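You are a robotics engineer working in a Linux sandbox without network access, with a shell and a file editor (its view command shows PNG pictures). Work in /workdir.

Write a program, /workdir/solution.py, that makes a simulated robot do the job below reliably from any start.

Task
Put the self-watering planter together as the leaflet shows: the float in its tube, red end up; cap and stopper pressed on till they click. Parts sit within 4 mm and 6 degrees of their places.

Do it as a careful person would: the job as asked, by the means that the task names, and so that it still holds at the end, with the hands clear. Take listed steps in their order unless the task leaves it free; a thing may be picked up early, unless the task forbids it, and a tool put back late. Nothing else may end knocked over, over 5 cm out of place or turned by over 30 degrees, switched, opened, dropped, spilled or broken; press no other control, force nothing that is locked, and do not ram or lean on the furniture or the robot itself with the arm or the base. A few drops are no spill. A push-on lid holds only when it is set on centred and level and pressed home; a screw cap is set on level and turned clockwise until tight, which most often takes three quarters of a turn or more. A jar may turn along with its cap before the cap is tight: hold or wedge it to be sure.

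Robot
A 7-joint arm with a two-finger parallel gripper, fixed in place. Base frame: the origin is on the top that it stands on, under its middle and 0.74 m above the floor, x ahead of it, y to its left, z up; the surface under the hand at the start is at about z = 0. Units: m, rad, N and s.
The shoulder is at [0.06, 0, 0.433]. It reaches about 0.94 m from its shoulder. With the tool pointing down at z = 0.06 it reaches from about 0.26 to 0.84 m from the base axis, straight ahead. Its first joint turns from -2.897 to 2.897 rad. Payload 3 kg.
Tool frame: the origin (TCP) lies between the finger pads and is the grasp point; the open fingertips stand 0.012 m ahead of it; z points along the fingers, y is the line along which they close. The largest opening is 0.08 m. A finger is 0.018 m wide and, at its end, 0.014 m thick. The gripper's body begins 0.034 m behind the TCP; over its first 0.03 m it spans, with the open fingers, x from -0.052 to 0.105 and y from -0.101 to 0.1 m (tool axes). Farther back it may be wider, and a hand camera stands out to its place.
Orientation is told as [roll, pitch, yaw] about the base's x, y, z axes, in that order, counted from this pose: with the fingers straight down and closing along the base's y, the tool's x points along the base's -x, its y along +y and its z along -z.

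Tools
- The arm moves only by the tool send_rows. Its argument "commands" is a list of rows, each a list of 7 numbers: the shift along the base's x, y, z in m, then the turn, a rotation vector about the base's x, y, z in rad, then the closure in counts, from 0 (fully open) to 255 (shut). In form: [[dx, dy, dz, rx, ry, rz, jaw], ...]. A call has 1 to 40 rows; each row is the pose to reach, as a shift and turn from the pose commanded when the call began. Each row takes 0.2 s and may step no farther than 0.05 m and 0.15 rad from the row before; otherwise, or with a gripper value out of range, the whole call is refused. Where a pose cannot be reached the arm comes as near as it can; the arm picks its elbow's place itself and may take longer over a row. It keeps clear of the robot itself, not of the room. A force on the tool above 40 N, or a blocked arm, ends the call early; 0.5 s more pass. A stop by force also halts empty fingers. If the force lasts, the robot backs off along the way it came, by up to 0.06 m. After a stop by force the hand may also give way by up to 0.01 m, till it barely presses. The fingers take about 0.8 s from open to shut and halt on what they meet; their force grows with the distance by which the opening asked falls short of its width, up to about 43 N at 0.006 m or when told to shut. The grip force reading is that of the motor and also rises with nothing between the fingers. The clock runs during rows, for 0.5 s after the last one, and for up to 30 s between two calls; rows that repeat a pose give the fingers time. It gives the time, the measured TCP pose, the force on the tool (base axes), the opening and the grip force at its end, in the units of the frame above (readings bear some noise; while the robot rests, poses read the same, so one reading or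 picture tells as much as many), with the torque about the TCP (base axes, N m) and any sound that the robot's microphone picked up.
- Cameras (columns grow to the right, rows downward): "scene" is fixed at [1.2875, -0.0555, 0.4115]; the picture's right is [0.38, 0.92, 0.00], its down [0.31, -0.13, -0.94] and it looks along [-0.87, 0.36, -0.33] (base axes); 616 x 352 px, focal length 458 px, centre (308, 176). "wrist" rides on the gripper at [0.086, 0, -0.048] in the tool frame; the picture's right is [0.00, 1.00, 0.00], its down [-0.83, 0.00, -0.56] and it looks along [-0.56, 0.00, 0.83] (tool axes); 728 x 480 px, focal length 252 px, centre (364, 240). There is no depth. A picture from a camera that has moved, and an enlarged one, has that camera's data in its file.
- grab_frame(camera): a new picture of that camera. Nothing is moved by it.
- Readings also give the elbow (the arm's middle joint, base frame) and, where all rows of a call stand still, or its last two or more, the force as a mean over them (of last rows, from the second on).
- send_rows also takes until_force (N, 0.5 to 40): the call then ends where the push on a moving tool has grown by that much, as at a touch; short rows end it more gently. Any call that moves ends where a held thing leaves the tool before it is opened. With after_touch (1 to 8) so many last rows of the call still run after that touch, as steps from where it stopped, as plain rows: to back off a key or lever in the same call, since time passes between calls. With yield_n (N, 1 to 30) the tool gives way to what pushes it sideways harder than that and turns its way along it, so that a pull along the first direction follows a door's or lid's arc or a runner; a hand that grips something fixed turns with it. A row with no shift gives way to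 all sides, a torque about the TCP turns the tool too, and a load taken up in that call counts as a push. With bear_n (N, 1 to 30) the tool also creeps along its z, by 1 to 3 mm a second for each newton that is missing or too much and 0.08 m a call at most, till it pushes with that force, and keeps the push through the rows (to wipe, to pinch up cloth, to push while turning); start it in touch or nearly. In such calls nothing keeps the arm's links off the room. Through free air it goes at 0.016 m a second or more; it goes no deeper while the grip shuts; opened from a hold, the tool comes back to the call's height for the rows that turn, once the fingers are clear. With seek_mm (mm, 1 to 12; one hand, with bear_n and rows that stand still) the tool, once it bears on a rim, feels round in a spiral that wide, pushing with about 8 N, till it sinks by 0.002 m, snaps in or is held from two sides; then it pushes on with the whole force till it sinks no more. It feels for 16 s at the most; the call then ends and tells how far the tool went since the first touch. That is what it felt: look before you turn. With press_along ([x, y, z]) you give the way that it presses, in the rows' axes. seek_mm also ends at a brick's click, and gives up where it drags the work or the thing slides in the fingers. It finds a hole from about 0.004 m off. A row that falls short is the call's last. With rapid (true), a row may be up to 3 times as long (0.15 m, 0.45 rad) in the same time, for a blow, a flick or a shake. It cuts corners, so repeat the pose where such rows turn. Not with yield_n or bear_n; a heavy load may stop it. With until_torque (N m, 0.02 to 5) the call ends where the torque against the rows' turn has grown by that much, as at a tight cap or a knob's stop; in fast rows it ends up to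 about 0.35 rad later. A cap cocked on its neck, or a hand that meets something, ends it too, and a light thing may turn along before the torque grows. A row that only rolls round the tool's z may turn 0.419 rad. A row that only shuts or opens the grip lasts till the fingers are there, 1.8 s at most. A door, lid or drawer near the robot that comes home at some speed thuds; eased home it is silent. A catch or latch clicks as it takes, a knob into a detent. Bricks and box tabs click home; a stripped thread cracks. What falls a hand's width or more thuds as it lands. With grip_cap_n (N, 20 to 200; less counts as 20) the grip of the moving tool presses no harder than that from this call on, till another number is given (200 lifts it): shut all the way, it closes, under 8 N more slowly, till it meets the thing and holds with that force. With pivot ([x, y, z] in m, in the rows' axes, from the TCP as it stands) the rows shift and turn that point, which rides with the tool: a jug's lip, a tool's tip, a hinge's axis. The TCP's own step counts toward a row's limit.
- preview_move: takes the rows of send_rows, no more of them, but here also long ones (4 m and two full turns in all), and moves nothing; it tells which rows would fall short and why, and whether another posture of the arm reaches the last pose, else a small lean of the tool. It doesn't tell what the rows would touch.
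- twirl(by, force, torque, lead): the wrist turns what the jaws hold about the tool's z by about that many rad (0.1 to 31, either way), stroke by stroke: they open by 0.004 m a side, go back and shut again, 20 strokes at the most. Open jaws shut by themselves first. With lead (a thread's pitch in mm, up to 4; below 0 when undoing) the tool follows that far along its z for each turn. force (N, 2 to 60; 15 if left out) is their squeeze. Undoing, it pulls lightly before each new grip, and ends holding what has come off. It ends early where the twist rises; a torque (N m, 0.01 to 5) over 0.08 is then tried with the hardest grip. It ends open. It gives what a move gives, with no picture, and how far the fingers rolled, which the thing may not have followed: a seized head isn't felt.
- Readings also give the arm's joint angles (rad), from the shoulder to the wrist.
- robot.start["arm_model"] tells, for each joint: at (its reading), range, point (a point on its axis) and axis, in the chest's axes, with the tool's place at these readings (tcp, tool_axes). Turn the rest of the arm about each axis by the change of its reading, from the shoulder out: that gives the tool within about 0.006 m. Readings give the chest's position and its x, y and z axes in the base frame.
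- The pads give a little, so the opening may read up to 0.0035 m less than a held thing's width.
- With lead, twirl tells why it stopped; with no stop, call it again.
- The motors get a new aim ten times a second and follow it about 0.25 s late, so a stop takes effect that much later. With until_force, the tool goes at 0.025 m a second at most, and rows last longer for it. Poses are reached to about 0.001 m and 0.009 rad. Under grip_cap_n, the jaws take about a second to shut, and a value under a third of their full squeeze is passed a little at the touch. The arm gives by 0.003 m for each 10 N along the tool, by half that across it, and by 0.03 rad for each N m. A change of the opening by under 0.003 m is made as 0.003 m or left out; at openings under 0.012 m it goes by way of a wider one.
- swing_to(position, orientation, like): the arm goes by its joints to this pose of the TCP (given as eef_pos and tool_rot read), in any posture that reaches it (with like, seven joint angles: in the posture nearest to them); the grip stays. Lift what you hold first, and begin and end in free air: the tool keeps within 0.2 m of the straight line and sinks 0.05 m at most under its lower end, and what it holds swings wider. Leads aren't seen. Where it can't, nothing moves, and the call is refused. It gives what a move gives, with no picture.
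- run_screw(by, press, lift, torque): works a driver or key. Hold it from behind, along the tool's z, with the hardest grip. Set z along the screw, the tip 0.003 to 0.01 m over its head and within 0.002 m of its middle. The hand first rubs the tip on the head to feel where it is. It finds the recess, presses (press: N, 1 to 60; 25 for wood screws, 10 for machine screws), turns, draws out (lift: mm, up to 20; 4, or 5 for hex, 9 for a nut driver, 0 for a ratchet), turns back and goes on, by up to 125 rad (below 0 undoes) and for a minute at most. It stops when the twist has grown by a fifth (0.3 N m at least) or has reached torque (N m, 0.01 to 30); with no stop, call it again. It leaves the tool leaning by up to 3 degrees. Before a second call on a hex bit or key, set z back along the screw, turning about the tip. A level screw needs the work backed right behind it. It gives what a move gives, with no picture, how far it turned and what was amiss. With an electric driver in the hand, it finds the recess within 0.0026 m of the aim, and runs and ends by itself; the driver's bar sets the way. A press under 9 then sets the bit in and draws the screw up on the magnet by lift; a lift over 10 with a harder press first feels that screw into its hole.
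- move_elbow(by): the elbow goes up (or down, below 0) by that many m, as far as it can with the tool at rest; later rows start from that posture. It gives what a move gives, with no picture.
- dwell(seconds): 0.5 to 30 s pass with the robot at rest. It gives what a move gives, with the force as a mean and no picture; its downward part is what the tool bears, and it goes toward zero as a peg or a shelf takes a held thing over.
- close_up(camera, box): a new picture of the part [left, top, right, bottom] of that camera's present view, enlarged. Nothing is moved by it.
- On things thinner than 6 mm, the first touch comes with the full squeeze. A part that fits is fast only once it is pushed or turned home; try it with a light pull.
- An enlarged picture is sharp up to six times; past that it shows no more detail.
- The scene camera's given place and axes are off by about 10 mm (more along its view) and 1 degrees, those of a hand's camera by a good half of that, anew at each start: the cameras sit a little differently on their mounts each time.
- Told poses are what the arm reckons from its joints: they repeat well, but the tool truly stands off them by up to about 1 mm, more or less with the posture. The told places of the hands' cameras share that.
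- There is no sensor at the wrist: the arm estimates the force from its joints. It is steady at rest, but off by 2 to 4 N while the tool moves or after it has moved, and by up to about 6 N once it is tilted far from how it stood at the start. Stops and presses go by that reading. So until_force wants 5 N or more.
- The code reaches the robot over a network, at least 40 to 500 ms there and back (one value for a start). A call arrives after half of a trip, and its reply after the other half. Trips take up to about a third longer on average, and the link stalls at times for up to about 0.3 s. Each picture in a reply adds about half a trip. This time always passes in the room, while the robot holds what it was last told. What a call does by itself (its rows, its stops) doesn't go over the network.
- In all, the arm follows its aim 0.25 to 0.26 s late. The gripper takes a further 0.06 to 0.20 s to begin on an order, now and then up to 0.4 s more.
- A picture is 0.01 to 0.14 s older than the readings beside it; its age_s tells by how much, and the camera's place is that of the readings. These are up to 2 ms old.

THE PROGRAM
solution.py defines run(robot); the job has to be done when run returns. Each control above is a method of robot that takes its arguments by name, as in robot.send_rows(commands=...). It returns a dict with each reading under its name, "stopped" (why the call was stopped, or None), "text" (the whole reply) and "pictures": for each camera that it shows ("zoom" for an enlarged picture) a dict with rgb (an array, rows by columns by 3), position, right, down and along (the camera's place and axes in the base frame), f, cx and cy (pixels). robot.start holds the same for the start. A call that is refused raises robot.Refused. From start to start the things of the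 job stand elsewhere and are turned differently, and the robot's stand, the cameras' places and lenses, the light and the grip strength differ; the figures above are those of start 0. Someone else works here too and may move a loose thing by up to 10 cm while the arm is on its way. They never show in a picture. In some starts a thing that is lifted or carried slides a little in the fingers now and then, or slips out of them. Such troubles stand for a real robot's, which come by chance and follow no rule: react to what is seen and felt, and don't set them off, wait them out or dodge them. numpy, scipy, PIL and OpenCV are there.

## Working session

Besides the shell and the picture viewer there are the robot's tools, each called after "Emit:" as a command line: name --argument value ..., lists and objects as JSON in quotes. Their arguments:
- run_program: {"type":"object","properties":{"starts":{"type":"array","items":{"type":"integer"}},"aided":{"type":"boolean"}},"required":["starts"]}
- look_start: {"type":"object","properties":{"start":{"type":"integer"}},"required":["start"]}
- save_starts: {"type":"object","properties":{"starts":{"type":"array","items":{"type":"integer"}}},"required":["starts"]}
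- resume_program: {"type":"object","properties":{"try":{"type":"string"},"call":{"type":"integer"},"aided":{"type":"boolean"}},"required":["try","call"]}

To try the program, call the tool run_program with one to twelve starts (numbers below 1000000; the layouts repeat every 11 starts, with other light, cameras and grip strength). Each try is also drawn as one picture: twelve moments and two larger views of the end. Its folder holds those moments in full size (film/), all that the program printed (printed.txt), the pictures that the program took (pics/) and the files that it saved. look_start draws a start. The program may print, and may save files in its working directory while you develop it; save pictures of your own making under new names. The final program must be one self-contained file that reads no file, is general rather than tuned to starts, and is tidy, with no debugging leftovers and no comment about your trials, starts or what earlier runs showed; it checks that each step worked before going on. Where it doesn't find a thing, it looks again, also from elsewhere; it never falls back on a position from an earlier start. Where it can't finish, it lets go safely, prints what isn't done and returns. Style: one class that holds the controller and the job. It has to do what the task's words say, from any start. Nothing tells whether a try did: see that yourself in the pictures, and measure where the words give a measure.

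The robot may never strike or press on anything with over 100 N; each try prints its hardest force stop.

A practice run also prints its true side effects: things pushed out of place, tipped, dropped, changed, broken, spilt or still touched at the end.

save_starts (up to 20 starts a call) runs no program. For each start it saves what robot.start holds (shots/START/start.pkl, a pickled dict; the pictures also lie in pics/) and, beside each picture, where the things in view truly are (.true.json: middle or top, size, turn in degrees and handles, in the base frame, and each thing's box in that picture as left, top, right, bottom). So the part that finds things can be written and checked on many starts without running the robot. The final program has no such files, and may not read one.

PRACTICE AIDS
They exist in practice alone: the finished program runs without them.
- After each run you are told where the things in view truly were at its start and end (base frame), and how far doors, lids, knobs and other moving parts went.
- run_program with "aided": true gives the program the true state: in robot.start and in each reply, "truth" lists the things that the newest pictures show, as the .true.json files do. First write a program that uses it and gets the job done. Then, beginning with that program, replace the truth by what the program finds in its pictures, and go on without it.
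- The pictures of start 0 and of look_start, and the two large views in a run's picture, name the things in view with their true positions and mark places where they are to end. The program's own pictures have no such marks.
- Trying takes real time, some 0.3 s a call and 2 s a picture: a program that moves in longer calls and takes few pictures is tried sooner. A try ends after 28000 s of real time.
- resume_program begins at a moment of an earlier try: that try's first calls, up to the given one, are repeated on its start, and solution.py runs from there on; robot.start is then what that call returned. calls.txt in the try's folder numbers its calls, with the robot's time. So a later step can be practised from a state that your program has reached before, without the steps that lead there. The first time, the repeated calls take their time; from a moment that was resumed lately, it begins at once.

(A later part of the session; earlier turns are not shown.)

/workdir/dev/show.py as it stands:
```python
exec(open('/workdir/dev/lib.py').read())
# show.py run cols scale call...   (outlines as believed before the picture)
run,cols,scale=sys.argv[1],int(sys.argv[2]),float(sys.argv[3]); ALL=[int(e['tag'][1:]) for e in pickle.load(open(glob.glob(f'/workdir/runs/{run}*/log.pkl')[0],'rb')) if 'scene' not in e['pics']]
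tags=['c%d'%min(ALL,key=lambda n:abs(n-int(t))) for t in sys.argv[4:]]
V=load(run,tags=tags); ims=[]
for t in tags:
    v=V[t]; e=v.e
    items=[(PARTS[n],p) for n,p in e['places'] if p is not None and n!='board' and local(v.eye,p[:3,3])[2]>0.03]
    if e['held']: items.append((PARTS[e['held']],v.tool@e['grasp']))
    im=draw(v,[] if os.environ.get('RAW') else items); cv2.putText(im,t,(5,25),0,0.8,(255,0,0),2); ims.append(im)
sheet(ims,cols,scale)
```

```bash
cd /workdir; sed -n 700,1072p src/d_job.py
```

```text
        if quality > 0.6 * kind.sure:
            item.place, item.missing = place, False
        self.lowest = 0.0
        return not item.missing

    def look_for(self, item, around=None):
        """A picture in which no other thing passes for this one."""
        others = [(other.part.seated if other.carrier else other.part, other.place) for other in self.things
                  if other is not item and not other.missing]
        return blinded(self.look(around), {colour for _, colour in item.part.solids} & COLOURS.keys(), others)

    def side_views(self, item, point):
        """Two near pictures of a point, from different sides."""
        around = point + CUBE * (0.035 + item.part.bounds[0, 1].max()) * [1, 1, 0.3]
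        yaws = sorted(azimuth(point) + np.array([-0.2, 1.8]), key=lambda yaw: abs(yaw - self.pose[3]))
        return [self.look_for(item, around) for yaw in yaws if self.hover_over(point, 0.22, yaw, 0.0)]

    def find_planter(self):
        """Measures the trough from above, by its deck once that is in; it looks farther where it was moved."""
        base = self.deck if self.deck.carrier else self.trough
        looks = base.part.seated
        for range_, yaw in ((0.25, None), (0.34, heading(base.place)), (0.3, heading(base.place) + np.pi)):
            lean = max(self.pose[4], 0) if self.held else 0.4
            if not self.hover_over(np.r_[base.place[:2, 3], 0.07], range_, yaw, lean):
                continue
            view = self.uncovered(self.look())
            place = align([view], looks, base.place, (0.005, 0.005, 0, 0, 0, 0.03))
            found = [(support(view, looks, place), place)]
            if found[0][0] < 0.7:
                level = base.place[2, 3]
                found += [(quality, settled(view, looks, place, level)) for quality, place in
                          detect(view, looks, standing(looks), base.place[:3, 3], 0.14, lambda point: level)]
            quality, place = max(found, key=lambda entry: entry[0])
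            if quality > 0.5:
                place = turned_like(place, base.place)
                if (base is self.trough and not self.held
                        and self.hover_over(place[:3, 3] + 0.07 * UP, 0.25, self.pose[3] + np.pi)):
                    place = align([view, self.look()], looks, place, (0.005, 0.005, 0, 0, 0, 0.03))
                if not self.held or norm(place[:3, 3] - base.place[:3, 3]) > 0.008:
                    self.shift_assembly(self.trough, place @ np.linalg.inv(base.place) @ self.trough.place)
                return True
        return False

    def uncovered(self, view):
        """The view, knowing what the load and the things built into the deck hide of it."""
        covers = [(item.place, item.part.bounds) for item in self.things if item.carrier and item is not self.deck]
        return screened(view, covers + ([(self.load_place(), self.held.part.bounds)] if self.held else []))

    def shift_assembly(self, base, place):
        """Puts a thing at a new place, along with all that is built into it."""
        change = place @ np.linalg.inv(base.place)
        for item in self.things:
            if item.carrier is base:
                self.shift_assembly(item, change @ item.place)
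        base.place = place

    def sight_planter(self, view):
        """False where a view tells that the planter was moved; once the deck is in, its place is refined as well."""
        view, trough = self.uncovered(view), self.trough.place
        if not self.deck.carrier:
            share, fit = outline(view, TROUGH, trough).share, align([view], TROUGH, trough, (0.002, 0.002, 0, 0, 0, 0))
            return share < 0.15 or contrast(view, TROUGH, trough)[0] > 0.12 or support(view, TROUGH, fit) > 0.5 * share
        place = align([view], DECK.seated, self.deck.place, (0.004, 0.004, 0, 0, 0, 0.02))
        line = outline(view, DECK.seated, place)
        seen = len(line.points) > 20 and support(view, DECK.seated, place) > 0.35 * min(1, line.share / 0.6)
        if seen and self.pose[4] > -0.55:
            self.shift_assembly(self.deck, place)
        return seen or support(view, TROUGH, align([view], TROUGH, trough, (0.002, 0.002, 0, 0, 0, 0.01))) > 0.4

    def sight_load(self, view):
        """Measures how the held thing lies: it may slide and swing between the pads, and turn about its own axis."""
        kind, tool, place = self.held.part, tool_frame(self.pose), self.load_place()
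        forward = np.cross(tool[:3, 1], place[:3, 2])
        pivot = frame(tool[:3, 3], np.stack([forward, np.cross(place[:3, 2], forward), place[:3, 2]], 1))
        give = (0.001, 0.0004, 0.002, 0, 0.03, 0.03 * bool(kind.symmetry))
        starts = [(0, place, 0.003), (0.08, place, 0.012)] + [
            (0.1, nudged(place, pivot, np.array([0, 0, -slide, 0, swing, 0])), 0.006)
            for slide, swing in itertools.product((0, 0.008, 0.016), (0, -0.2, 0.2))]
        best = -1
        for doubt, start, reach in starts:
            if best < 0.85 - doubt:
                fit = align([view], kind, start, give, reach, pivot)
                quality = support(view, kind, fit) - doubt
                if quality > best:
                    best, self.grasp = quality, np.linalg.inv(tool) @ fit

    # ------------------------------------------------------------ handling

    def pick(self, item, plans):
        """Takes a thing, or drags it, by the first hold that plans gives for it; returns that hold, or None."""
        doubted = None
        for _ in range(7):
            if item.missing and not self.find(item):
                return None
            self.unwind()
            hold, planned = next(filter(None, plans(item)), None), item.place
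            if hold is None:
                return None
            self.grip(hold.opening)
            if not self.follow(hold.route):
                continue
            found_twice = doubted is not None and norm(doubted[:3, 3] - planned[:3, 3]) < 0.005
            if not self.refresh(self.look(), item) and not found_twice:
                item.missing, doubted = True, planned
                continue
            change = motion(item.part, planned, item.place)
            if hold.target is None:
                change = frame(apply(item.place, hold.spot) - apply(planned, hold.spot))
            hover, pose, *lift = (pose_of(change @ tool_frame(step), step[3])
                                  for step in (hold.hover, hold.pose, *hold.lift))
            room = self.approaches(pose, self.bodies(hold.opening), self.obstacles(near=pose))[0]
            if norm((pose - hold.pose) * POSE_SCALE) > 0.012 or room < 0.0005 or not self.follow([hover]):
                continue
            if self.descend(pose):
                if hold.target is None:
                    self.drag(item, lift, hold)
                    return hold
                if (found_twice or self.between_fingers(item)) and self.close_on(item, hold, pose):
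                    self.move(lift, 0.012)
                    return hold
            item.missing, doubted = True, planned
            self.let_go(hold.opening, hold.way)
        return None

    def drag(self, item, path, hold):
        """Takes a lying thing along with the fingertips, which are in or behind it, for as long as it gives way."""
        poses, index = np.array([self.pose, *path]), 0
        while index < len(path):
            self.move(path[index:], 0.005, until_force=10)
            before, index = index, np.argmin(norm((poses - self.pose) * POSE_SCALE))
            if index < before + 2:
                break
        shift = (self.pose - [hold.pose, *hold.lift][index])[:3] * [1, 1, 0]
        item.place, item.missing = frame(shift) @ hold.trail[index], True
        self.let_go(hold.opening, hold.way)

    def descend(self, pose):
        self.creep(pose, 0.004, 7)
        return norm((self.pose - pose) * POSE_SCALE) < 0.004

    def between_fingers(self, item):
        view = self.look()
        place = align([view], item.part, item.place, (0.002, 0.002, 0, 0, 0, 0.02 * bool(item.part.symmetry)), 0.003)
        return norm(place[:3, 3] - item.place[:3, 3]) < 0.004 and (
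            contrast(view, item.part, place)[0] > 0.08 or support(view, item.part, place) > 0.3)

    def close_on(self, item, hold, pose):
        """Shuts the fingers on a thing, near the pose of a hold; False where they didn't get it."""
        self.grip(0)
        if abs(self.reading['finger_gap'] + 0.0015 - hold.width) > 0.005:
            return False
        self.held, self.width = item, hold.width
        self.grasp = frame(local(tool_frame(self.pose), pose[:3]) * [1, 0, 1]) @ hold.grasp
        item.place = item.origin = tool_frame(pose) @ hold.grasp
        return True

    def twist(self, item, target):
        """Turns a seated thing on the spot, from above, till it stands as the leaflet shows; False where it can't."""
        angle, options = -askew(item.place, target), []
        obstacles = self.obstacles([item], item.place[:3, 3])
        for hold in self.holds(item):
            poses, bodies = spread([hold.pose, hold.pose + [0, 0, 0, angle, 0, 0]], 1, 0.1), self.bodies(hold.width)
            room = min(clearance(pose, bodies, obstacles, 0.012) for pose in poses)
            if abs(hold.pose[4:]).max() < 0.3 and room > 0.001 and self.strain(poses[-1]) < 1:
                options.append((hold.cost + 0.012 / room, hold, poses[-1]))
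        for _, hold, end in sorted(options, key=lambda option: option[0])[:8]:
            route = self.route_to(hold.hover, [hold.pose, end])
            if route:
                self.grip(hold.opening)
                if self.follow(route) and self.descend(hold.pose) and self.close_on(item, hold, hold.pose):
                    self.move([end], until_force=10)
                    item.place = upright(*item.place[:3, 3], heading(item.place) + self.pose[3] - hold.pose[3])
                self.let_go(hold.width + 0.007, hold.way)
                return True
        return False

    def insert(self, target):
        """Lowers the held thing into its seat and lets go of it there; False where it is still in the hand or lost."""
        item, carrier, sought, rounds = self.held, target.carrier, False, [7, len(FEELING_SPOTS)]
        for _ in range(6):
            release = self.bring_over(target)
            if not self.held or not rounds:
                return False
            if release is None:
                continue
            around = [apply(self.load_place(), corners(item.part.bounds))]
            around += [apply(self.trough.place, corners(TROUGH.bounds))] if carrier else []
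            view = self.look(np.vstack(around))
            self.sight_load(view)
            if carrier and not self.sight_planter(view) and not sought:
                sought = True
                self.find_planter()
                continue
            places = [seat_place(target, release.spin + flip) for flip in (0, item.part.symmetry)]
            place = max(places, key=lambda option: np.trace(option @ np.linalg.inv(self.load_place())))
            home = pose_of(place @ np.linalg.inv(self.grasp), self.pose[3])
            if norm((home - release.pose)[3:]) > 0.15:
                continue
            if self.lower(target, home, release.drop, FEELING_SPOTS[:rounds.pop(0) if carrier else 1]):
                item.place = frame((self.pose - home)[:3] * [1, 1, 0]) @ place
                self.let_go(release.opening, release.way)
                return True
            if self.held:
                self.move([np.r_[self.pose[:2], max(self.pose[2], release.hover[2]), self.pose[3:]]], 0.01)
        return False

    def bring_over(self, target):
        """Carries the held thing to just over its seat; returns the release that it is ready for."""
        releases = self.releases(self.held, self.grasp, self.width, target, self.pose[3])[:8] if self.held else []
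        for release in releases:
            route = (self.route_to(release.hover, [release.pose], self.low_way(release.hover))
                     or self.route_to(release.hover, [release.pose]))
            if route:
                return release if self.follow(route) else None
        return None

    def lower(self, target, home, drop, spots):
        """Feels for the seat at spots round the aim; True once the load is home, or as near as it is to be let go."""
        self.clicked = False
        for spot in spots:
            aim = shifted(home, spot)
            above = shifted(aim, (target.depth + 0.004) * UP)
            level = max(self.pose[2], above[2])
            way = [np.r_[self.pose[:2], level, self.pose[3:]], np.r_[above[:2], level, above[3:]], above]
            if not self.move(way, 0.01, until_force=15):
                return False
            self.creep(shifted(aim, (drop or -0.003) * UP), 0.0025, 6)
            short = self.pose[2] - home[2] - drop
            if not self.held or short < (0.003 if target.carrier and not target.clicks else 0.005):
                return bool(self.held) and (not target.clicks or self.press(home[2]))
        return False

    def press(self, level):
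        """Pushes the load down ever harder till it clicks, then takes the force off."""
        for force in (12, 20, 30):
            if self.held and not self.clicked:
                aim = np.r_[self.pose[:2], level - 0.002 - 0.0004 * force, self.pose[3:]]
                self.move([aim], 0.001, until_force=force)
                if self.reading['wrist_force'][2] > 5:
                    self.send([shifted(self.pose, 0.0003 * self.reading['wrist_force'][2] * UP)])
        return bool(self.held) and self.clicked

    def let_go(self, opening, way):
        self.held = None
        self.grip(opening)
        self.move([shifted(self.pose, way * back) for back in (0.02, 0.065)], 0.012)

    def put_aside(self):
        """Frees the hand: on the bare table if it can, else by lowering its load till it touches."""
        item = self.held
        for target in self.free_seats(item) if item else ():
            if self.held and self.insert(target):
                item.missing = True
        if self.held:
            height = apply(self.load_place(), item.part.skin)[:, 2].min()
            self.move([shifted(self.pose, -height * UP)], 0.005, until_force=6)
        if self.held:
            item.place, item.missing = self.load_place(), True
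            self.let_go(self.width + 0.018, UP)

    def inspect(self, item, target):
        """Whether a thing is in its seat, as seen from where the hand is, or else from above."""
        looks, place = item.part.seated, seat_place(target)
        for attempt in range(3):
            if attempt and not self.hover_over(apply(place, item.part.bounds[0].sum(0) * UP), 0.17,
                                               self.pose[3] + np.pi / 2 * (attempt - 1), 0.4 / attempt):
                continue
            view = self.look()
            spins = np.arange(12) * np.pi / 12 if item.part is SEEDLING else [0]
            start = max((item.place @ upright(0, 0, 0, spin) for spin in spins),
                        key=lambda spun: contrast(view, looks, spun)[0])
            fit = align([view], looks, start, (0.002, 0.002, 0.0005, 0, 0, 0.1 * bool(looks.symmetry)), 0.003)
            if support(view, looks, fit) > 0.35 and norm(fit[:3, 3] - place[:3, 3]) < 0.005:
                item.place = right_way([view], looks, fit) if looks.symmetry else item.place
                return item is not self.deck or abs(askew(item.place, target)) < 1
        if self.find(item) and norm(item.place[:3, 3] - place[:3, 3]) > 0.005:
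            return False
        item.place, item.missing = place, False
        return True

    def make_room(self, item):
        """Puts aside what keeps the hand from a thing, or else pushes the thing into the open; False if it can't."""
        if item.missing:
            return False
        for other in self.hindrances(item):
            if self.pick(other, lambda it: self.plans(it, None)):
                self.put_aside()
                return True
        return bool(self.pick(item, lambda it: [self.plan_shove(it)]))

    def build_in(self, target):
        """One step of the leaflet: returns the thing that sits in the seat after it, or None."""
        loose = [other for other in self.things if other.part is target.part and not other.carrier]
        item, failed, misses = None, [], 0
        for _ in range(16):
            item = item or min(loose, key=lambda it: (failed.count(it), it.missing or norm(it.place[:2, 3])))
            hold = self.pick(item, lambda it: self.plans(it, target))
            if hold is None:
                failed.append(item)
                if failed.count(item) == 1:
                    if not item.missing and self.hover_over(item.place[:3, 3], 0.3):
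                        item.missing = not self.refresh(self.look(), item)
                elif not self.make_room(item) and all(failed.count(other) > 1 for other in loose):
                    break
                item = None
                continue
            if self.held and self.insert(hold.target):
                item.missing = hold.target is not target
                if not item.missing and self.inspect(item, target) and self.straighten(item, target):
                    item.carrier = target.carrier
                    return item
            misses += bool(self.held)
            self.put_aside()
            if misses == 4:
                break
            if hold.target is target:
                self.find_planter()
        return None

    def straighten(self, item, target):
        """Gives a seated seedling the turn that the leaflet shows; False where it is out of its seat after that."""
        for _ in range(3):
            if item.part is not SEEDLING or abs(askew(item.place, target)) < 0.07 or not self.twist(item, target):
                break
            if not self.inspect(item, target):
                return False
        return True

    def assemble(self):
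        """Takes the steps of the leaflet in their order, as far as they work; returns those done and those left."""
        steps = [seat(DECK, self.trough, (0, 0, 0.058), 0.012),
                 seat(STOPPER, self.deck, (0, 0, 0.015), 0.009, clicks=True),
                 seat(TUBE, self.deck, (GAUGE_HOLE, 0, -0.0485), 0.0535),
                 seat(FLOAT, self.tube, (0, 0, 0.004), 0.1, (0.027, 0.045)),
                 seat(CAP, self.tube, (0, 0, 0.094), 0.01, clicks=True),
                 *(seat(BASKET, self.deck, (x, 0, -0.03), 0.035, (0, 0.003)) for x in BASKET_HOLES)]
        done = []
        while steps:
            item = self.build_in(steps[0])
            if item is None:
                break
            done.append((item, steps.pop(0)))
            if item.part is BASKET:
                item.place = self.deck.place @ frame(local(self.deck.place, item.place[:3, 3]))
                steps.append(seat(SEEDLING, item, (0, 0, 0.004), 0.042, (0, 0.0045)))
        return done, steps

    def check_over(self, done):
        """A last look at the seedlings, which a touch may have turned; tells what isn't as the leaflet shows."""
        for item, target in done:
            if item.part is SEEDLING:
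                self.hover_over(item.place[:3, 3] + 0.07 * UP, 0.22)
                if not (self.inspect(item, target) and self.straighten(item, target)):
                    print('Not done: a seedling is no longer in its basket.')
                elif abs(askew(item.place, target)) > 0.1:
                    print('Not done: a seedling is in its basket, but is turned askew.')

    def run(self):
        self.survey()
        if self.trough.missing or not self.find_planter():
            print('Not done: the trough was not found, so nothing is assembled.')
            return
        if not self.board.missing and local(self.trough.place, self.board.place[:3, 3])[0] < 0:
            self.trough.place = self.trough.place @ upright(0, 0, 0, np.pi)
        done, left = self.assemble()
        self.check_over(done)
        for step in left[:1]:
            print(f'Not done: the {step.part.name} is not in its place, nor is what follows it in the leaflet.')
        self.hover_over(self.trough.place[:3, 3], 0.36)


def run(robot):
    PlanterAssembler(robot).run()
```

```bash
cd /workdir; cat src/b_parts.py
```

```text
# ---------------------------------------------------------------- the parts
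# A part's own frame has its origin under the middle of its foot.

BASKET_HOLES = (0.056, -0.056)
GAUGE_HOLE = 0.108
RACK = box((-0.113, -0.01), (-0.065, -0.025), (0.009, 0.035))
TUBE_SOCKET = np.array([-0.09, -0.045, 0.009])


def shape(name, solids, holes=(), symmetry=0.0, sunk=False):
    """How a part looks: convex solids with their colours, and the rims of holes through the first of them.

    symmetry is the turn about z after which it looks the same (0: round); walls hide the near edges of a sunk one.
    """
    (first, colour), height = solids[0], max(solid[:, 2].max() for solid, _ in solids)
    return SimpleNamespace(name=name, solids=solids, holes=holes, symmetry=symmetry, sunk=sunk, colour=colour,
                           core=(first.min(0) + first.max(0)) / 2, size=np.ptp(first, axis=0), middle=height / 2 * UP)


def part(looks, skin, seated=None, sure=0.7, stances=(), low_level=None):
    """A part: how it looks, loose and seated, points on its skin, and the support that makes a find of it sure.

    stances are the hand's (cost, lean, level of the fingertips over the foot) in taking it.
    At low_level it can be taken as well when it lies.
    """
    low, high = skin.min(0), skin.max(0)
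    shares = [(1, 1, 1)] if looks.symmetry else [(1, 0.38, 1), (0.75, 0.75, 1), (0.38, 1, 1)]
    bounds = np.array([[low + high, (high - low) * share] for share in shares]) / 2
    return SimpleNamespace(**vars(looks), skin=skin, bounds=bounds, seated=seated or looks, sure=sure,
                           stances=stances, low_level=low_level)


def gentle(level):
    leans = (0.0, -0.12, 0.12, -0.22, 0.22, -0.32, 0.32, -0.42, 0.42, 0.55, -0.5, 0.68)
    return [(0.15 * rank, lean, level) for rank, lean in enumerate(leans)]


def make_parts():
    walls = box_skin(box((-0.135, 0.135), (-0.05, 0.05), (0.02, 0.07)), 0.004)
    walls = np.vstack([walls[(abs(walls[:, :2]) > [0.134, 0.049]).any(1)], walls * [0.963, 0.9, 1]])
    walls = walls[(abs(walls[:, :2]) > [0.129, 0.044]).any(1) & (walls[:, 2] > 0.03)]
    trough = part(shape('trough', [(np.vstack([rounded_rectangle(0.264, 0.097, 0.011, 0.001),
                                               rounded_rectangle(0.2698, 0.098, 0.011, 0.0685),
                                               rounded_rectangle(0.267, 0.095, 0.01, 0.07)]), 'teal')],
                        symmetry=np.pi), walls, sure=0.6)

    board_top = box_skin(box((-0.135, 0.135), (-0.08, 0.08), (0.009, 0.009)), 0.008)
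    board = part(shape('board', [(np.vstack([rounded_rectangle(0.27, 0.16, 0.001, z) for z in (0, 0.009)]), 'wood')],
                       symmetry=np.pi),
                 np.vstack([board_top, box_skin(RACK)]), sure=0.5)

    plate = [(np.vstack([rounded_rectangle(0.2553, 0.0853, 0.007, z) for z in (0, 0.005)]), 'clay'),
             (lathe((0.0152, 0.005), (0.0152, 0.024)), 'clay')]
    bores = list(zip((*BASKET_HOLES, GAUGE_HOLE), (0.025, 0.025, 0.0123)))
    holes = [(ring(radius, 0, x), ring(radius, 0.005, x)) for x, radius in bores]
    top = box_skin(box((-0.128, 0.128), (-0.043, 0.043), (0.005, 0.005)))
    for x, radius in bores:
        top = top[norm(top[:, :2] - [x, 0]) > radius]
    deck = part(shape('deck', plate, holes, 2 * np.pi),
                np.vstack([top, round_skin((0.0152, 0.005), (0.0152, 0.024), (0.011, 0.024))]),
                shape('deck', plate, holes, 2 * np.pi, sunk=True), sure=0.72, stances=gentle(0.0075))

    head = (lathe((0.0143, 0.009), (0.0153, 0.01), (0.0153, 0.0228), (0.0141, 0.024)), 'blue')
    stopper = part(shape('stopper', [head, (lathe((0.0096, 0), (0.0096, 0.009)), 'blue')]),
                   round_skin((0.0096, 0), (0.0153, 0.009), (0.0153, 0.024), (0, 0.024)), shape('stopper', [head]),
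                   sure=0.7, stances=gentle(0.0105))

    collar = lathe((0.0155, 0.0535), (0.0155, 0.0585))
    tube = part(shape('tube', [(lathe((0.009, 0), (0.01125, 0.0025), (0.01125, 0.104)), 'glass'), (collar, 'grey')]),
                np.vstack([round_skin((0.01125, 0), (0.01125, 0.104)), ring(0.0155, 0.056)]),
                shape('tube', [(collar, 'smoke'), (lathe((0.01125, 0.0585), (0.01125, 0.104)), 'clear')]),
                sure=0.66, stances=gentle(0.079), low_level=0.012)

    knob = (lathe((0.005, 0.0685), (0.006, 0.0695), (0.006, 0.086), (0.0045, 0.088)), 'red')
    float_ = part(shape('float', [knob, (lathe((0.002, 0.036), (0.002, 0.0685)), 'red'),
                                  (lathe((0.007, 0), (0.007, 0.035)), 'clear')]),
                  round_skin((0.007, 0), (0.007, 0.036), (0.002, 0.038), (0.002, 0.066), (0.006, 0.0685),
                             (0.006, 0.088), (0, 0.088)),
                  shape('float', [(knob[0], 'pink')]), sure=0.5, stances=gentle(0.072),
                  low_level=0.006)

    cap = part(shape('cap', [(lathe((0.015, 0), (0.015, 0.013), (0.014, 0.014)), 'green')]),
               round_skin((0.015, 0), (0.015, 0.014), (0, 0.014)), sure=0.7, stances=gentle(0.003))

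    rim = (lathe((0.029, 0.035), (0.029, 0.046)), 'black')
    basket = part(shape('basket', [rim, (lathe((0.0188, 0), (0.0223, 0.035)), 'black')]),
                  round_skin((0.0188, 0), (0.0223, 0.035), (0.029, 0.035), (0.029, 0.046), (0.021, 0.046)),
                  shape('basket', [rim]), sure=0.72, stances=gentle(0.038), low_level=0.01)

    leaves = [(np.reshape(rim_mm, (-1, 3)) / 1000, 'green') for rim_mm in (
        (-0.5, 0, 79, 5.5, 1, 81.5, 11.5, 5.5, 87, 11.5, 11.5, 91, 7.5, 20, 93.5,
         0, 33, 94.5, -5, 23, 94, -10.5, 12.5, 93, -11, 5.5, 87.5, -6.5, 1.5, 83),
        (0, -1.5, 79, -7, -2.5, 81.5, -11, -8, 85.5, -10.5, -14.5, 89, -5.5, -23.5, 90,
         0, -33.5, 91, 5.5, -24, 90, 10, -16.5, 89, 12, -9, 85.5, 9, -3.5, 80.5))]
    leaf = np.vstack([ring(share, 0, count=20) * [0.013, 0.018, 0] + [0, 0.018, 0] for share in (1, 0.5)])
    leaf[:, 2] = np.interp(leaf[:, 1], (0, 0.006, 0.0125, 0.036), (0.077, 0.0855, 0.09, 0.093))
    crown = ((0.0186, 0.042), (0.0182, 0.051), (0.0165, 0.053))
    plug = round_skin((0.0144, 0), *crown, (0.002, 0.053), (0.002, 0.078))
    under_leaves = ((0, 0.8, 0.041), (0.15, 0.87, 0.041), (0.3, 0.73, 0.041), (1, 0.66, 0.043), (9, 0.0, 0.0485))
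    seedling = part(shape('seedling', [(lathe((0.0134, 0), (0.0144, 0.001), *crown), 'soil')] + leaves, symmetry=np.pi),
                    np.vstack([plug, leaf, leaf * [1, -1, 1]]),
                    shape('seedling', [(lathe(*crown), 'soil')] + leaves, symmetry=np.pi),
                    sure=0.55, stances=under_leaves, low_level=0.015)
    return trough, board, deck, stopper, tube, float_, cap, basket, seedling


TROUGH, BOARD, DECK, STOPPER, TUBE, FLOAT, CAP, BASKET, SEEDLING = make_parts()
CAP_MOUTH = shape('mouth', [(ring(0.0113, 0), 'grey')])
PAD_CORNER = np.array([0.009, 0.049, 0.01])
OPEN_PADS = shape('pads', [((PAD_CORNER - [[0, 0, 0], [0, 0.007, 0], [0, 0.007, 0.015], [0, 0, 0.015]]) * [1, side, 1],
                            'rubber') for side in (-1, 1)])


def turned_like(place, model):
    """An oblong part's place, turned end for end if it then lies more like the model."""
    return place @ upright(0, 0, 0, np.pi * (place[:3, 0] @ model[:3, 0] < 0))


def motion(kind, before, after):
    """The least motion that takes a part from one place to another, as far as its looks tell."""
    flips = (0, np.pi) if kind.symmetry == np.pi else (0,)
    return max((after @ upright(0, 0, 0, flip) @ np.linalg.inv(before) for flip in flips), key=np.trace)


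def grounded(kind, axes):
    """A part on the ground, turned so, with its middle over the origin."""
    return frame(np.r_[-(axes @ kind.skin.mean(0))[:2], -(kind.skin @ axes[2]).min()], axes)


def laid(kind, angle):
    return grounded(kind, turn([0, angle, 0]))


def on_side(kind, side=1):
    return min((laid(kind, side * angle) for angle in np.arange(1.2, 1.9, 0.02)),
               key=lambda place: apply(place, kind.skin.mean(0))[2])


def standing(looks):
    """The ways in which a part may stand, as far as its first solid tells them apart."""
    oblong = looks.size[0] > 1.2 * looks.size[1]
    return [upright(0, 0, 0, yaw) for yaw in (np.arange(24) * np.pi / 24 if oblong else [0])]


def fallen(kind):
    """The other ways in which a part may come to lie, by their kind: on its side and upside down."""
    if kind is DECK:
        return []
    side = on_side(kind)
    sides = [[upright(0, 0, 0, yaw) @ side for yaw in half + np.arange(12) * np.pi / 12] for half in (0, np.pi)]
    return sides + [[laid(kind, np.pi)]] * (kind in (STOPPER, BASKET))


def girth(kind, level):
    """How wide a part is for pads whose tips are at that level over its foot."""
    return 2 * norm(kind.skin[abs(kind.skin[:, 2] - level - 0.009) < 0.009, :2]).max()


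def canonical(kind, place):
    """The same place of a round part, turned about its own axis so that its x points up as far as it can."""
    return place if kind.symmetry else place @ upright(0, 0, 0, np.arctan2(place[2, 1], place[2, 0]))


def grips_across(kind, place):
    """(cost, tool frame, the part's frame, width) of the ways to take a part by its sides."""
    spins, stances = [(0, spin) for spin in np.arange(48) * np.pi / 24], kind.stances
    erect = not (kind.symmetry or 0.3 < tilt(place) < 2.8)
    if tilt(place) > 0.3:
        levels = enumerate(filter(None, (kind.stances[0][2], kind.low_level)))
        stances = [(0.6 * abs(lean) + rank, lean, level)
                   for rank, level in levels for lean in np.arange(-3.1, 3.15, 0.1)]
        if tilt(place) < 2.8:
            spins = [(5 * abs(roll), np.arctan2(place[2, 1], place[2, 0]) + side + roll)
                     for side in (0, np.pi) for roll in (0, 0.3, -0.3)]
    for (cost, lean, level), (extra, spin) in itertools.product(stances, spins):
        height = level + max(0.012 * np.cos(lean) + 0.009 * abs(np.sin(lean)), 0.006)
        spun = place @ upright(0, 0, 0, spin)
        tool = spun @ tool_frame(np.array([0.003 * (kind is SEEDLING) * np.sin(lean), 0, height, 0, lean, 0]))
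        yield cost + extra, tool, spun if erect else canonical(kind, place), girth(kind, level)


def grips_along(kind, place):
    """The same for taking a short part that lies on its side by its ends."""
    radius, length = kind.skin.max(0)[[0, 2]]
    spun = canonical(kind, place)
    for side, lean in itertools.product((1, -1), np.arange(-0.3, 0.8, 0.15)) if length < 0.05 else ():
        above = frame((radius / 2, 0, length / 2), np.array([[0, 0, 1], [-side, 0, 0], [0, -side, 0]]))
        yield 3 + abs(lean), spun @ above @ tool_frame(np.array([0, 0, 0, 0, lean, 0])), spun, length


def grips(kind, place, ground):
    """The ways to have a part between the pads. A lying one may be met askew: the closing pads then square it."""
    lying = 1.1 < tilt(place) < 2.0
    for cost, tool, held, width in [*grips_across(kind, place), *(grips_along(kind, place) if lying else ())]:
        rise = max(0, ground + 0.002 - apply(tool, corners(finger_boxes(width + 0.009)[:2]))[:, 2].min())
        if tool[2, 2] > -0.6 or rise > abs(tool[2, :3]) @ [0.009, 0, 0.012] - 0.003:
            continue
        tool[:3, 3] += rise * (UP - tool[2, 1] * tool[:3, 1]) / (1 - tool[2, 1] ** 2)
        for skew in (0, 0.2, -0.2, 0.4, -0.4) if lying and (abs(tool[2, 1]) < 0.1 or cost >= 3) else (0,):
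            pose = pose_of(frame(tool[:3, 3], turn(skew * UP) @ tool[:3, :3]))
            yield SimpleNamespace(cost=cost + 15 * skew ** 2, pose=pose, grasp=np.linalg.inv(tool) @ held, width=width,
                                  span=width / np.cos(skew) + 0.021 * abs(np.tan(skew)))


def shoving(skin, way, ground, *angles):
    """The pose in which the shut hand, turned by these angles, stands just behind a thing to push it that way."""
    tips = apply(tool_frame(np.r_[0, 0, 0, angles]), corners(finger_boxes(0)[:4]))
    middle, tips = skin.mean(0), tips - [0, 0, tips[:, 2].min() - ground - 0.0025]
    tips = tips[tips[:, 2] < max(skin[:, 2].max(), ground + 0.015)]
    foot = tips[tips[:, 2] < ground + 0.012].mean(0) * [1, 1, 0]
    back = ((tips - foot) @ way).max() - ((skin - middle) @ way).min() + 0.006
    lowest = apply(tool_frame(np.r_[0, 0, 0, angles]), corners(finger_boxes(0)[:2]))[:, 2].min()
    return np.r_[(middle - foot - back * way)[:2], ground + 0.0025 - lowest, angles]


FINGERTIPS = np.vstack([np.linspace(*edge, 40) for block in finger_boxes(0.08)[:2]
                        for edge in itertools.combinations(corners(block[None]), 2) if np.equal(*edge).sum() == 2])


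def hooked(x, y, *angles):
    """The pose in which the open hand, turned by these angles, dips one fingertip into a hole of the lying deck."""
    points = apply(tool_frame(np.r_[0, 0, 0, angles]), FINGERTIPS)
    low = points[:, 2].min()
    dipped = points[points[:, 2] < low + 0.004, :2]
    return np.r_[[x, y] - (dipped.min(0) + dipped.max(0)) / 2, 0.0012 - low, angles]


def climbs(pose, way):
    """Whether the dipped fingertip leads that way with an edge so shallow that it would climb out of the hole."""
    points = apply(tool_frame(pose), FINGERTIPS)
    upper, lower = ((points[points[:, 2] < level] @ way).max() for level in (0.005, 0.003))
    return upper - lower > 0.002


def towed(place, hole, to):
    """Where the lying deck trails to when its hole at that x is dragged a short way, to a point."""
    shift = np.r_[to - apply(place, [hole, 0, 0])[:2], 0]
    swing = hole * (place[:3, 1] @ shift) / (0.07 ** 2 + hole ** 2)
    return frame(shift) @ place @ upright(hole, 0, 0, swing) @ frame((-hole, 0, 0))
```

```bash
cd /workdir; ls runs | tail -25; cat dev/v.sh dev/tr.sh dev/s.sh; cat dev/trace.py
```

```text
045_start207
045_start208
045_start209
045_start210
046_start211
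046_start212
046_start213
046_start214
046_start215
046_start216
046_start217
046_start218
046_start219
046_start220
046_start221
047_start216
047_start221
047_start222
047_start223
047_start224
047_start225
047_start226
047_start227
047_start228
047_start229
#!/bin/sh
# v.sh RUN [from-regex] : trace with preview lists cut
grep -v "off \[" /workdir/runs/$1*/trace.txt | sed -n "/${2:-STEP}/,\$p" | sed 's/ (1 is at the shoulder)//; s/the arm would meet the robot.s body/BODY/; s/send_ //; s/gap 0.0[78][0-9]* //' | cut -c1-${W:-160} | awk '/preview/{n++; if(n>'${N:-2}') next} !/preview/{n=0} {print}'
#!/bin/sh
# tr.sh run from to : compact trace between two call numbers
python3 - "$@" <<'P'
import sys,re,glob
a,b=int(sys.argv[2]),int(sys.argv[3]); n=0
for l in open(glob.glob(f'/workdir/runs/{sys.argv[1]}*/trace.txt')[0]):
    m=re.search(r'#(\d+)',l); n=int(m.group(1)) if m else n
    if a<=n<=b and (len(sys.argv)<5 or re.search(sys.argv[4],l)):
        l=l.replace('np.float64','').replace('np.True_','True').replace('np.False_','False').replace('array','').replace('send_','')
        if 'Q' not in sys.argv: l=re.sub(r' q \[[^\]]*\]','',l)
        print(re.sub(r' +',' ',re.sub(r' t\d+ | \d+\.\ds ',' ',l)).rstrip()[:260])
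P
#!/bin/sh
for r in "$@"; do for d in /workdir/runs/$r*; do n=$(basename $d); echo "== $n"; /workdir/dev/tr.sh $n 0 9999 "^(STEP|DROP|locate|twist|lower|find |find_pl.*False|put|pick.*(aside|False)|between.*False|sight_pl.*False|inspect.*(seedl|False)|plan.*None)|block|limit|left the|REFUS" | sed -E "s/@\[[^]]*\]//; s/tilt0.0\/0//; s/^STEP (#[0-9]+) (.*)/\n\1\2:/; s/^lower #[0-9]+ \((True|False), '[a-z]+', \((\[[^]]*\])\).*/\1\2/; s/^ *(#[0-9]+) .*left the tool.*/\1 LEFT/; s/^(inspect.*), \(\[.*/\1/" | tr -d "'(),"| cut -c1-140 | tr '\n' ' ' | sed -E 's/ +/ /g; s/True//g; s/ #[0-9]+ ([a-z]+) None/ NONE/g; s/(plan NONE )+/noplan /g; s/ locate [0-9] [0-9]+/ L/g'; echo; cat $d/printed.txt; done; done


# ---- development only
import pickle, time, os
_LOG=[]; _T={'truth':[]}
_N={'planter trough':'trough','planter deck':'deck','filler stopper':'stopper','gauge tube':'tube','gauge float':'float','gauge cap':'cap','net basket':'basket','seedling plug':'seedling','seedling board':'board'}
np.set_printoptions(precision=3,suppress=True,linewidth=200)
_F=open('trace.txt','w')
def _p(*a): print(*a,file=_F,flush=True)
def _err(item,place=None):
    place=item.place if place is None else place
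    if place is None: return 'None'
    c=apply(place,item.part.middle if item.part is not BOARD else [0,0,.018]); L=[t for t in _T['truth'] if _N.get(t['name'])==item.part.name]
    if not L: return '%s@%s'%(item.part.name,c)
    t=min(L,key=lambda t:norm(c-t['centre']))
    return '%s@%s err%s'%(item.part.name,c,((c-t['centre'])*1e3).round(1))+(' dyaw%.1f'%np.degrees(wrap(heading(place)-np.radians(t['yaw']),item.part.symmetry)) if item.part.symmetry else '')+' tilt%.1f/%s'%(np.degrees(tilt(place)),t['tilt'])
class _Proxy:
    def __init__(s,r): s._r=r; s.start=r.start; s.Refused=r.Refused; s.n=0
    def __getattr__(s,name):
        def f(**k):
            s.n+=1
            A=_T.get('A'); D=_T.get('drop')
            if name=='send_rows' and D and A.held and _T.get('carry') and A.held.part.name in D and D[A.held.part.name]:
                rows=[list(x) for x in k['commands']]; f=D[A.held.part.name].pop(0)
                if f>=0:
                    i=min(len(rows)-1,int(f if f>=1 else f*len(rows))); j=255*(1-(A.width+0.012)/0.08)
                    rows=rows[:i+1]+[x[:6]+[j] for x in (rows[i+1:]+[rows[-1]]*5)[:4]]
                    s._r.send_rows(commands=rows[-40:] if len(rows)<=40 else rows[:40]); k=dict(commands=[[0]*6+[255]]); _p('DROP',A.held.part.name,i)
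            try: r=getattr(s._r,name)(**k)
            except s._r.Refused as e: _p('   #%d REFUSED'%s.n,name,str(e)[:200]); raise
            if r.get('truth') and r.get('pictures'): _T['truth']=r['truth']
            A=_T.get('A')
            if name=='preview_move':
                if r.get('would fall short'): _p('   #%d preview %d rows:'%(s.n,len(k['commands'])),str(r['would fall short'])[:130])
            elif name in('grab_frame','close_up'):
                _LOG.append(dict(tag='c%d'%s.n,pics={k:dict(p,rgb=cv2.imencode('.jpg',p['rgb'],[1,97])[1].tobytes()) for k,p in r['pictures'].items()},gains=A.gains,pos=A.reading['eef_pos'],rot=A.reading['tool_rot'],gap=A.reading['finger_gap'],truth=_T['truth'],mount=A.mount,grasp=A.grasp,held=A.held and A.held.part.name,places=[(t.part.name,t.place) for t in A.things]))
            else:
                _p('   #%d t%.0f %s'%(s.n,r['time'],name[:5]),np.array(r['eef_pos']),np.array(r['tool_rot'][::-1]).round(2),'gap',r['finger_gap'],'F',r['wrist_force'],'q',np.array(r['joint angles']).round(1),k.get('until_force',''),r.get('heard') or '',(r['stopped'] or '').replace('the force on the tool changed by as much as was asked','touch').split(';')[0][11:120],(r['text'][:300] if 'seek_mm' in k else ''))
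            return r
        return f
def _wrap(name,show):
    f=getattr(PlanterAssembler,name)
    def g(self,*a,**k):
        t0=time.process_time(); r=f(self,*a,**k)
        _p(name,'#%d'%self.robot.n,'%.1fs'%(time.process_time()-t0),show(self,r,*a)); return r
    setattr(PlanterAssembler,name,g)
_wrap('study',lambda s,r,*a:(s.mount[:3,3]*1e3).round(1).tolist()+[t.part.name for t in s.things if t.missing])
_wrap('survey',lambda s,r:'\n   '+'\n   '.join(_err(t) for t in s.things))
_wrap('plan',lambda s,r,i,t,h:(i.part.name,r and (r.pose,round(r.opening,3),r.way,round(r.cost,2))))
_wrap('plan_tow',lambda s,r,h:r and (r.pose,len(r.lift),r.lift[-1],r.spot))
_wrap('drag',lambda s,r,i,*a:_err(i))
_wrap('plan_shove',lambda s,r,h:r and (r.pose,r.lift[-1]))
_wrap('refresh',lambda s,r,v,i:(r,_err(i)))
_wrap('find',lambda s,r,i:(r,_err(i)))
_wrap('pick',lambda s,r,i,t:(bool(r),i.part.name,'drag' if r and not r.target else 'aside' if r and not r.target.carrier else ''))
_wrap('find_planter',lambda s,r:(r,_err(s.trough)))
_wrap('between_fingers',lambda s,r,i:(r,_err(i)))
_wrap('sight_load',lambda s,r,v:(_err(s.held,tool_frame(s.pose)@s.grasp),round(support(v,s.held.part,tool_frame(s.pose)@s.grasp),2)))
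_wrap('sight_planter',lambda s,r,v:(r,_err(s.deck if s.deck.carrier else s.trough)))
_wrap('insert',lambda s,r,t:(r,t.part.name))
_wrap('lower',lambda s,r,t,h,d,sp:(r,t.part.name,((s.pose-h)[:3]*1e3).round(1),round(d*1e3),h[3:].round(2)))
_wrap('inspect',lambda s,r,i,t:(r,_err(i),(local(t.carrier.place@t.offset,i.place[:3,3])*1e3).round(1)))
for _n in globals().get('_MORE',()): _wrap(_n,lambda s,r,*a:str(r)[:60])
_send=PlanterAssembler.send
def _send2(s,poses,**o):
    r=_send(s,poses,**o)
    if not s.reading['stopped']: _p('      off',((s.pose-poses[-1])*1e3).round(1).tolist())
    return r
PlanterAssembler.send=_send2
_bring=PlanterAssembler.bring_over
def _bring2(s,t):
    _T['carry']=bool(t.carrier)
    try: return _bring(s,t)
    finally: _T['carry']=False
PlanterAssembler.bring_over=_bring2
_locate=locate
def locate(views,looks,hints,ground):
    r=_locate(views,looks,hints,ground); _p('locate',len(views),len(hints),round(r[0],2),apply(r[1],looks.middle),round(np.degrees(tilt(r[1])))); return r
_wrap('low_way',lambda s,r,g:np.array(r)[:,:4].round(2).tolist() if r else r)
_wrap('twist',lambda s,r,i,t:(r,_err(i)))
_PARTS={p.name:p for p in (TROUGH,BOARD,DECK,STOPPER,TUBE,FLOAT,CAP,BASKET,SEEDLING)}
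_build=PlanterAssembler.build_in; _T['done']=[]; _T['skip']=[]
def _build2(s,target):
    if _T['skip']:
        i=_T['skip'].pop(0); _T['done'].append(i)
        if i<0: r=thing(-1,target.part); r.place=seat_place(target); return r
        return s.things[i]
    ids=[id(t) for t in s.things]
    st={k:v for k,v in vars(s).items() if k not in('robot','things','trough','deck','stopper','cap','float','board','tube','held')}
    pickle.dump(dict(st=st,things=[(t.place,t.carrier and ids.index(id(t.carrier)),t.missing) for t in s.things],done=_T['done'],pics=_T['pics']),open('state_%d.pkl'%s.robot.n,'wb'))
    _p('STEP #%d'%s.robot.n,target.part.name)
    r=_build(s,target) if target.carrier.carrier or target.carrier is s.trough else None
    if not r and _T['drop'] and target.part is not DECK:
        print('FAIL',target.part.name); r=thing(-1,target.part); r.place=seat_place(target); _T['done'].append(-1); return r
    if r: _T['done'].append(ids.index(id(r)))
    return r
PlanterAssembler.build_in=_build2
def run(robot):
    P=_Proxy(robot); S=None
    rng=np.random.default_rng(int(robot.start['pictures']['wrist']['rgb'].sum()) if 'pictures' in robot.start and robot.start['pictures'] else 0)
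    R=lambda:float(rng.integers(1,5)) if rng.random()<0.7 else float(rng.uniform(0.2,0.9))
    _T['drop']=eval(open('/workdir/dev/drops.txt').read(),dict(R=R))
    if robot.start['time']>1:
        path=open('/workdir/dev/resume.txt').read().strip(); S=pickle.load(open(path,'rb')); P.n=int(path.split('_')[-1][:-4])
        P.start=dict(robot.start,pictures=S['pics'])
    _T['pics']={'wrist':P.start['pictures']['wrist']}
    A=_T['A']=PlanterAssembler(P)
    if S:
        vars(A).update(S['st']); _T['skip']=list(S['done'])
        for t,(p,c,m) in zip(A.things,S['things']): t.place,t.carrier,t.missing=p,None if c is None else A.things[c],m
        A.survey=lambda:vars(A).pop('survey'); A.find_planter=lambda:bool(vars(A).pop('find_planter'))
    if S and os.path.exists('/workdir/dev/exp.py'): A.run=lambda:exec(open('/workdir/dev/exp.py').read(),dict(globals(),A=A))
    try: A.run()
    finally: pickle.dump(_LOG,open('log.pkl','wb'))
```

```bash
cd /workdir; dev/tr.sh 047_start226 205 245 | grep -v "off \[" | cut -c1-200; ls runs/047_start226; grep -rh "left the" runs/04[4-7]*/trace.txt | cut -c1-220
```

```text
 #205 [0.362 0.291 0.139] [ 0.61 0.02 -0. ] gap 0.0331 F [2.4, 0.0, 1.0] 15
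 #206 [0.363 0.292 0.093] [ 0.62 0.02 -0. ] gap 0.0331 F [1.8, 0.4, 0.4] 6 row 22: touch
lower #206 (True, 'seedling', ([0.7, 0.5, 0.2]), 0, ([0.62, 0.02, 0. ]))
 #207 [0.363 0.292 0.093] [ 0.62 0.02 -0. ] gap 0.0542 F [1.9, 0.6, 0.3]
 #208 [0.362 0.291 0.158] [ 0.62 0.02 -0. ] gap 0.0542 F [1.3, 0.0, -0.2]
insert #208 (True, 'seedling')
inspect #209 (True, 'seedling@[0.361 0.292 0.079] err[0.2 1.7 0.2] dyaw-0.8 tilt0.0/0', ([-0.9, 0.4, -0.3]))
STEP #209 seedling
plan #210 ('seedling', (([0.734, 0.312, 0.067, 3.138, 0.66 , 0. ]), (0.055), ([-0.613, 0.002, 0.79 ]), (6.4)))
 #211 [0.362 0.291 0.158] [ 0.62 0.02 -0. ] gap 0.0542 F [1.4, 0.1, -0.1]
 #212 [0.648 0.318 0.158] [ 2.77 0.56 -0. ] gap 0.0542 F [0.8, -0.5, 0.3]
 #213 [0.701 0.312 0.111] [ 3.14 0.66 -0. ] gap 0.0542 F [0.7, -1.0, -1.2]
refresh #214 (True, 'seedling@[0.736 0.312 0.056] err[-0.8 2.2 0.2] dyaw0.4 tilt0.0/0')
 #215 [0.701 0.312 0.111] [-3.14 0.66 0.01] gap 0.0542 F [0.7, -1.1, -1.5]
 #216 [0.734 0.312 0.067] [-3.14 0.66 -0. ] gap 0.0542 F [0.6, -0.8, 0.4] 7
between_fingers #217 (True, 'seedling@[0.736 0.312 0.056] err[-0.8 2.2 0.2] dyaw0.4 tilt0.0/0')
 #218 [0.734 0.312 0.067] [-3.13 0.66 -0. ] gap 0.0339 F [0.3, -0.6, 1.1]
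 #219 [0.734 0.313 0.107] [-3.14 0.66 -0. ] gap 0.0339 F [0.8, -0.5, -1.0]
pick #219 (True, 'seedling', '')
low_way #219 [[0.73, 0.21, 0.11, 3.15], [0.48, 0.21, 0.11, 3.04]]
 #221 [0.735 0.214 0.108] [-3.14 0.67 -0. ] gap 0.0109 F [1.1, -0.9, -0.1] row 5: the held thing left the tool
insert #221 (False, 'seedling')
 #223 [ 0.768 -0.001 0.26 ] [ 2.83 0.67 -0. ] gap 0.0097 F [0.9, -0.2, 0.3]
 #224 swing [0.48 0. 0.334] [ 0. -0. -0.] gap 0.0094 F [2.9, -0.8, 0.2]
 #226 [0.368 0.3 0.241] [-0. 0.4 0. ] gap 0.0094 F [1.3, -0.4, 0.8]
find_planter #227 (True, 'trough@[0.304 0.299 0.035] err[-0.7 -0.5 0. ] dyaw-0.5 tilt0.0/0')
 #228 [0.368 0.3 0.241] [-0. 0.41 0. ] gap 0.0796 F [1.2, -0.5, 0.8]
 #230 [0.752 0.154 0.223] [-1.31 0.4 -0. ] gap 0.0796 F [2.5, 0.4, 0.6]
 #233 [0.809 0.065 0.2 ] [ 0. -0.2 0. ] gap 0.0796 F [1.3, -0.5, 0.0]
 #236 [0.84 0.068 0.203] [ 1.83 0. -0. ] gap 0.0796 F [0.6, 0.4, -0.5]
locate 3 5 0.1 [0.839 0.066 0.047] 0
 #239 [0.721 0.114 0.223] [1.83 0.4 0. ] gap 0.0796 F [1.5, -0.6, 0.1]
 #242 [0.637 0.198 0.211] [ 2.09 -0. -0. ] gap 0.0796 F [1.7, 0.4, -0.5]
 #245 [0.638 0.194 0.211] [0. 0. 0.] gap 0.0796 F [2.6, -0.6, 0.8]
locate 3 1 0.08 [0.637 0.196 0.056] 0
calls.txt
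film
film.png
log.pkl
pics
printed.txt
solution.py
state_122.pkl
state_139.pkl
state_157.pkl
state_174.pkl
state_192.pkl
state_209.pkl
state_26.pkl
state_63.pkl
state_83.pkl
trace.txt
   #81 t160 send_ [-0.182  0.333  0.121] [0.77 0.68 0.  ] gap 0.0 F [-0.6, -2.0, -1.4] q [1.  0.7 0.9 2.5 0.1 0.5 1. ]   row 5: the held thing left the tool 
   #167 t470 send_ [0.775 0.165 0.108] [ 0.79 -0.   -0.  ] gap 0.0 F [-1.2, 0.6, -0.4] q [ 0.2  1.  -0.   1.3  0.   0.8 -0.6]   row 9: the held thing left the tool 
   #91 t220 send_ [0.545 0.235 0.15 ] [ 0.26 -0.   -0.  ] gap 0.0 F [0.8, 1.9, -1.4] q [ 1.   0.6 -0.5  2.2  0.6  0.5 -0.2]   row 5: the held thing left the tool 
   #59 t137 send_ [0.511 0.102 0.073] [ 2.24 -0.12 -0.01] gap 0.0 F [-1.0, -0.8, 1.1] q [ 0.1  0.6  0.1  2.4  0.3  0.2 -2.3]   row 21: the held thing left the tool 
   #251 t598 send_ [0.606 0.315 0.1  ] [ 0.53 -0.12  0.  ] gap 0.0387 F [-1.5, -0.7, -1.5] q [ 0.7  0.8 -0.2  1.9  0.3  0.3 -0.2]   row 5: the held thing left the tool 
   #92 t221 send_ [0.543 0.231 0.16 ] [ 2.22 -0.   -0.  ] gap 0.0 F [1.3, 1.2, 0.0] q [ 0.6  0.5 -0.1  2.3  0.1  0.4 -1.9]   row 6: the held thing left the tool 
   #221 t590 send_ [0.735 0.214 0.108] [-3.14  0.67 -0.  ] gap 0.0109 F [1.1, -0.9, -0.1] q [ 0.3  0.9 -0.1  1.6 -1.8  0.1 -1.1]   row 5: the held thing left the tool 
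   #87 t176 send_ [0.605 0.149 0.074] [ 1.11 -0.42  0.  ] gap 0.0 F [-0.8, -0.9, -0.7] q [-0.4  0.9  0.5  2.2 -0.3 -0.  -0.9]   row 18: the held thing left the tool 
```

```bash
cd /workdir; RAW=1 python3 dev/show.py 047_start226 2 0.9 227 231; grep -l "gap 0.0387.*left the" runs/04*/trace.txt; grep -h -A6 "gap 0.0387.*left the" runs/04*/trace.txt | grep -v "off \[" | cut -c1-170; grep -rh "left the" runs/0[0-4]*/trace.txt | sed -E 's/.*gap ([0-9.]+).*/\1/' | sort | uniq -c
```

```text
runs/046_start221/trace.txt
   #251 t598 send_ [0.606 0.315 0.1  ] [ 0.53 -0.12  0.  ] gap 0.0387 F [-1.5, -0.7, -1.5] q [ 0.7  0.8 -0.2  1.9  0.3  0.3 -0.2]   row 5: the held thing left the tool 
pick #251 14.8s (True, 'basket', '')
low_way #251 0.4s [[0.61, 0.17, 0.1, 0.53], [0.33, 0.13, 0.1, 0.74]]
   #253 t609 send_ [0.257 0.268 0.14 ] [ 0.81 -0.12 -0.  ] gap 0.0 F [-2.3, 0.0, -0.4] q [ 0.9  0.2  0.1  2.9  0.4 -0.2 -0.1]    
insert #253 1.5s (False, 'basket')
   #255 t613 send_ [0.356 0.312 0.243] [0.78 0.4  0.  ] gap 0.0 F [-1.9, -0.6, 0.0] q [ 1.9  0.4 -1.1  2.3  0.4  1.1 -0.3]    
     15 0.0
      1 0.0027
      1 0.0059
      1 0.0109
      1 0.0387
```

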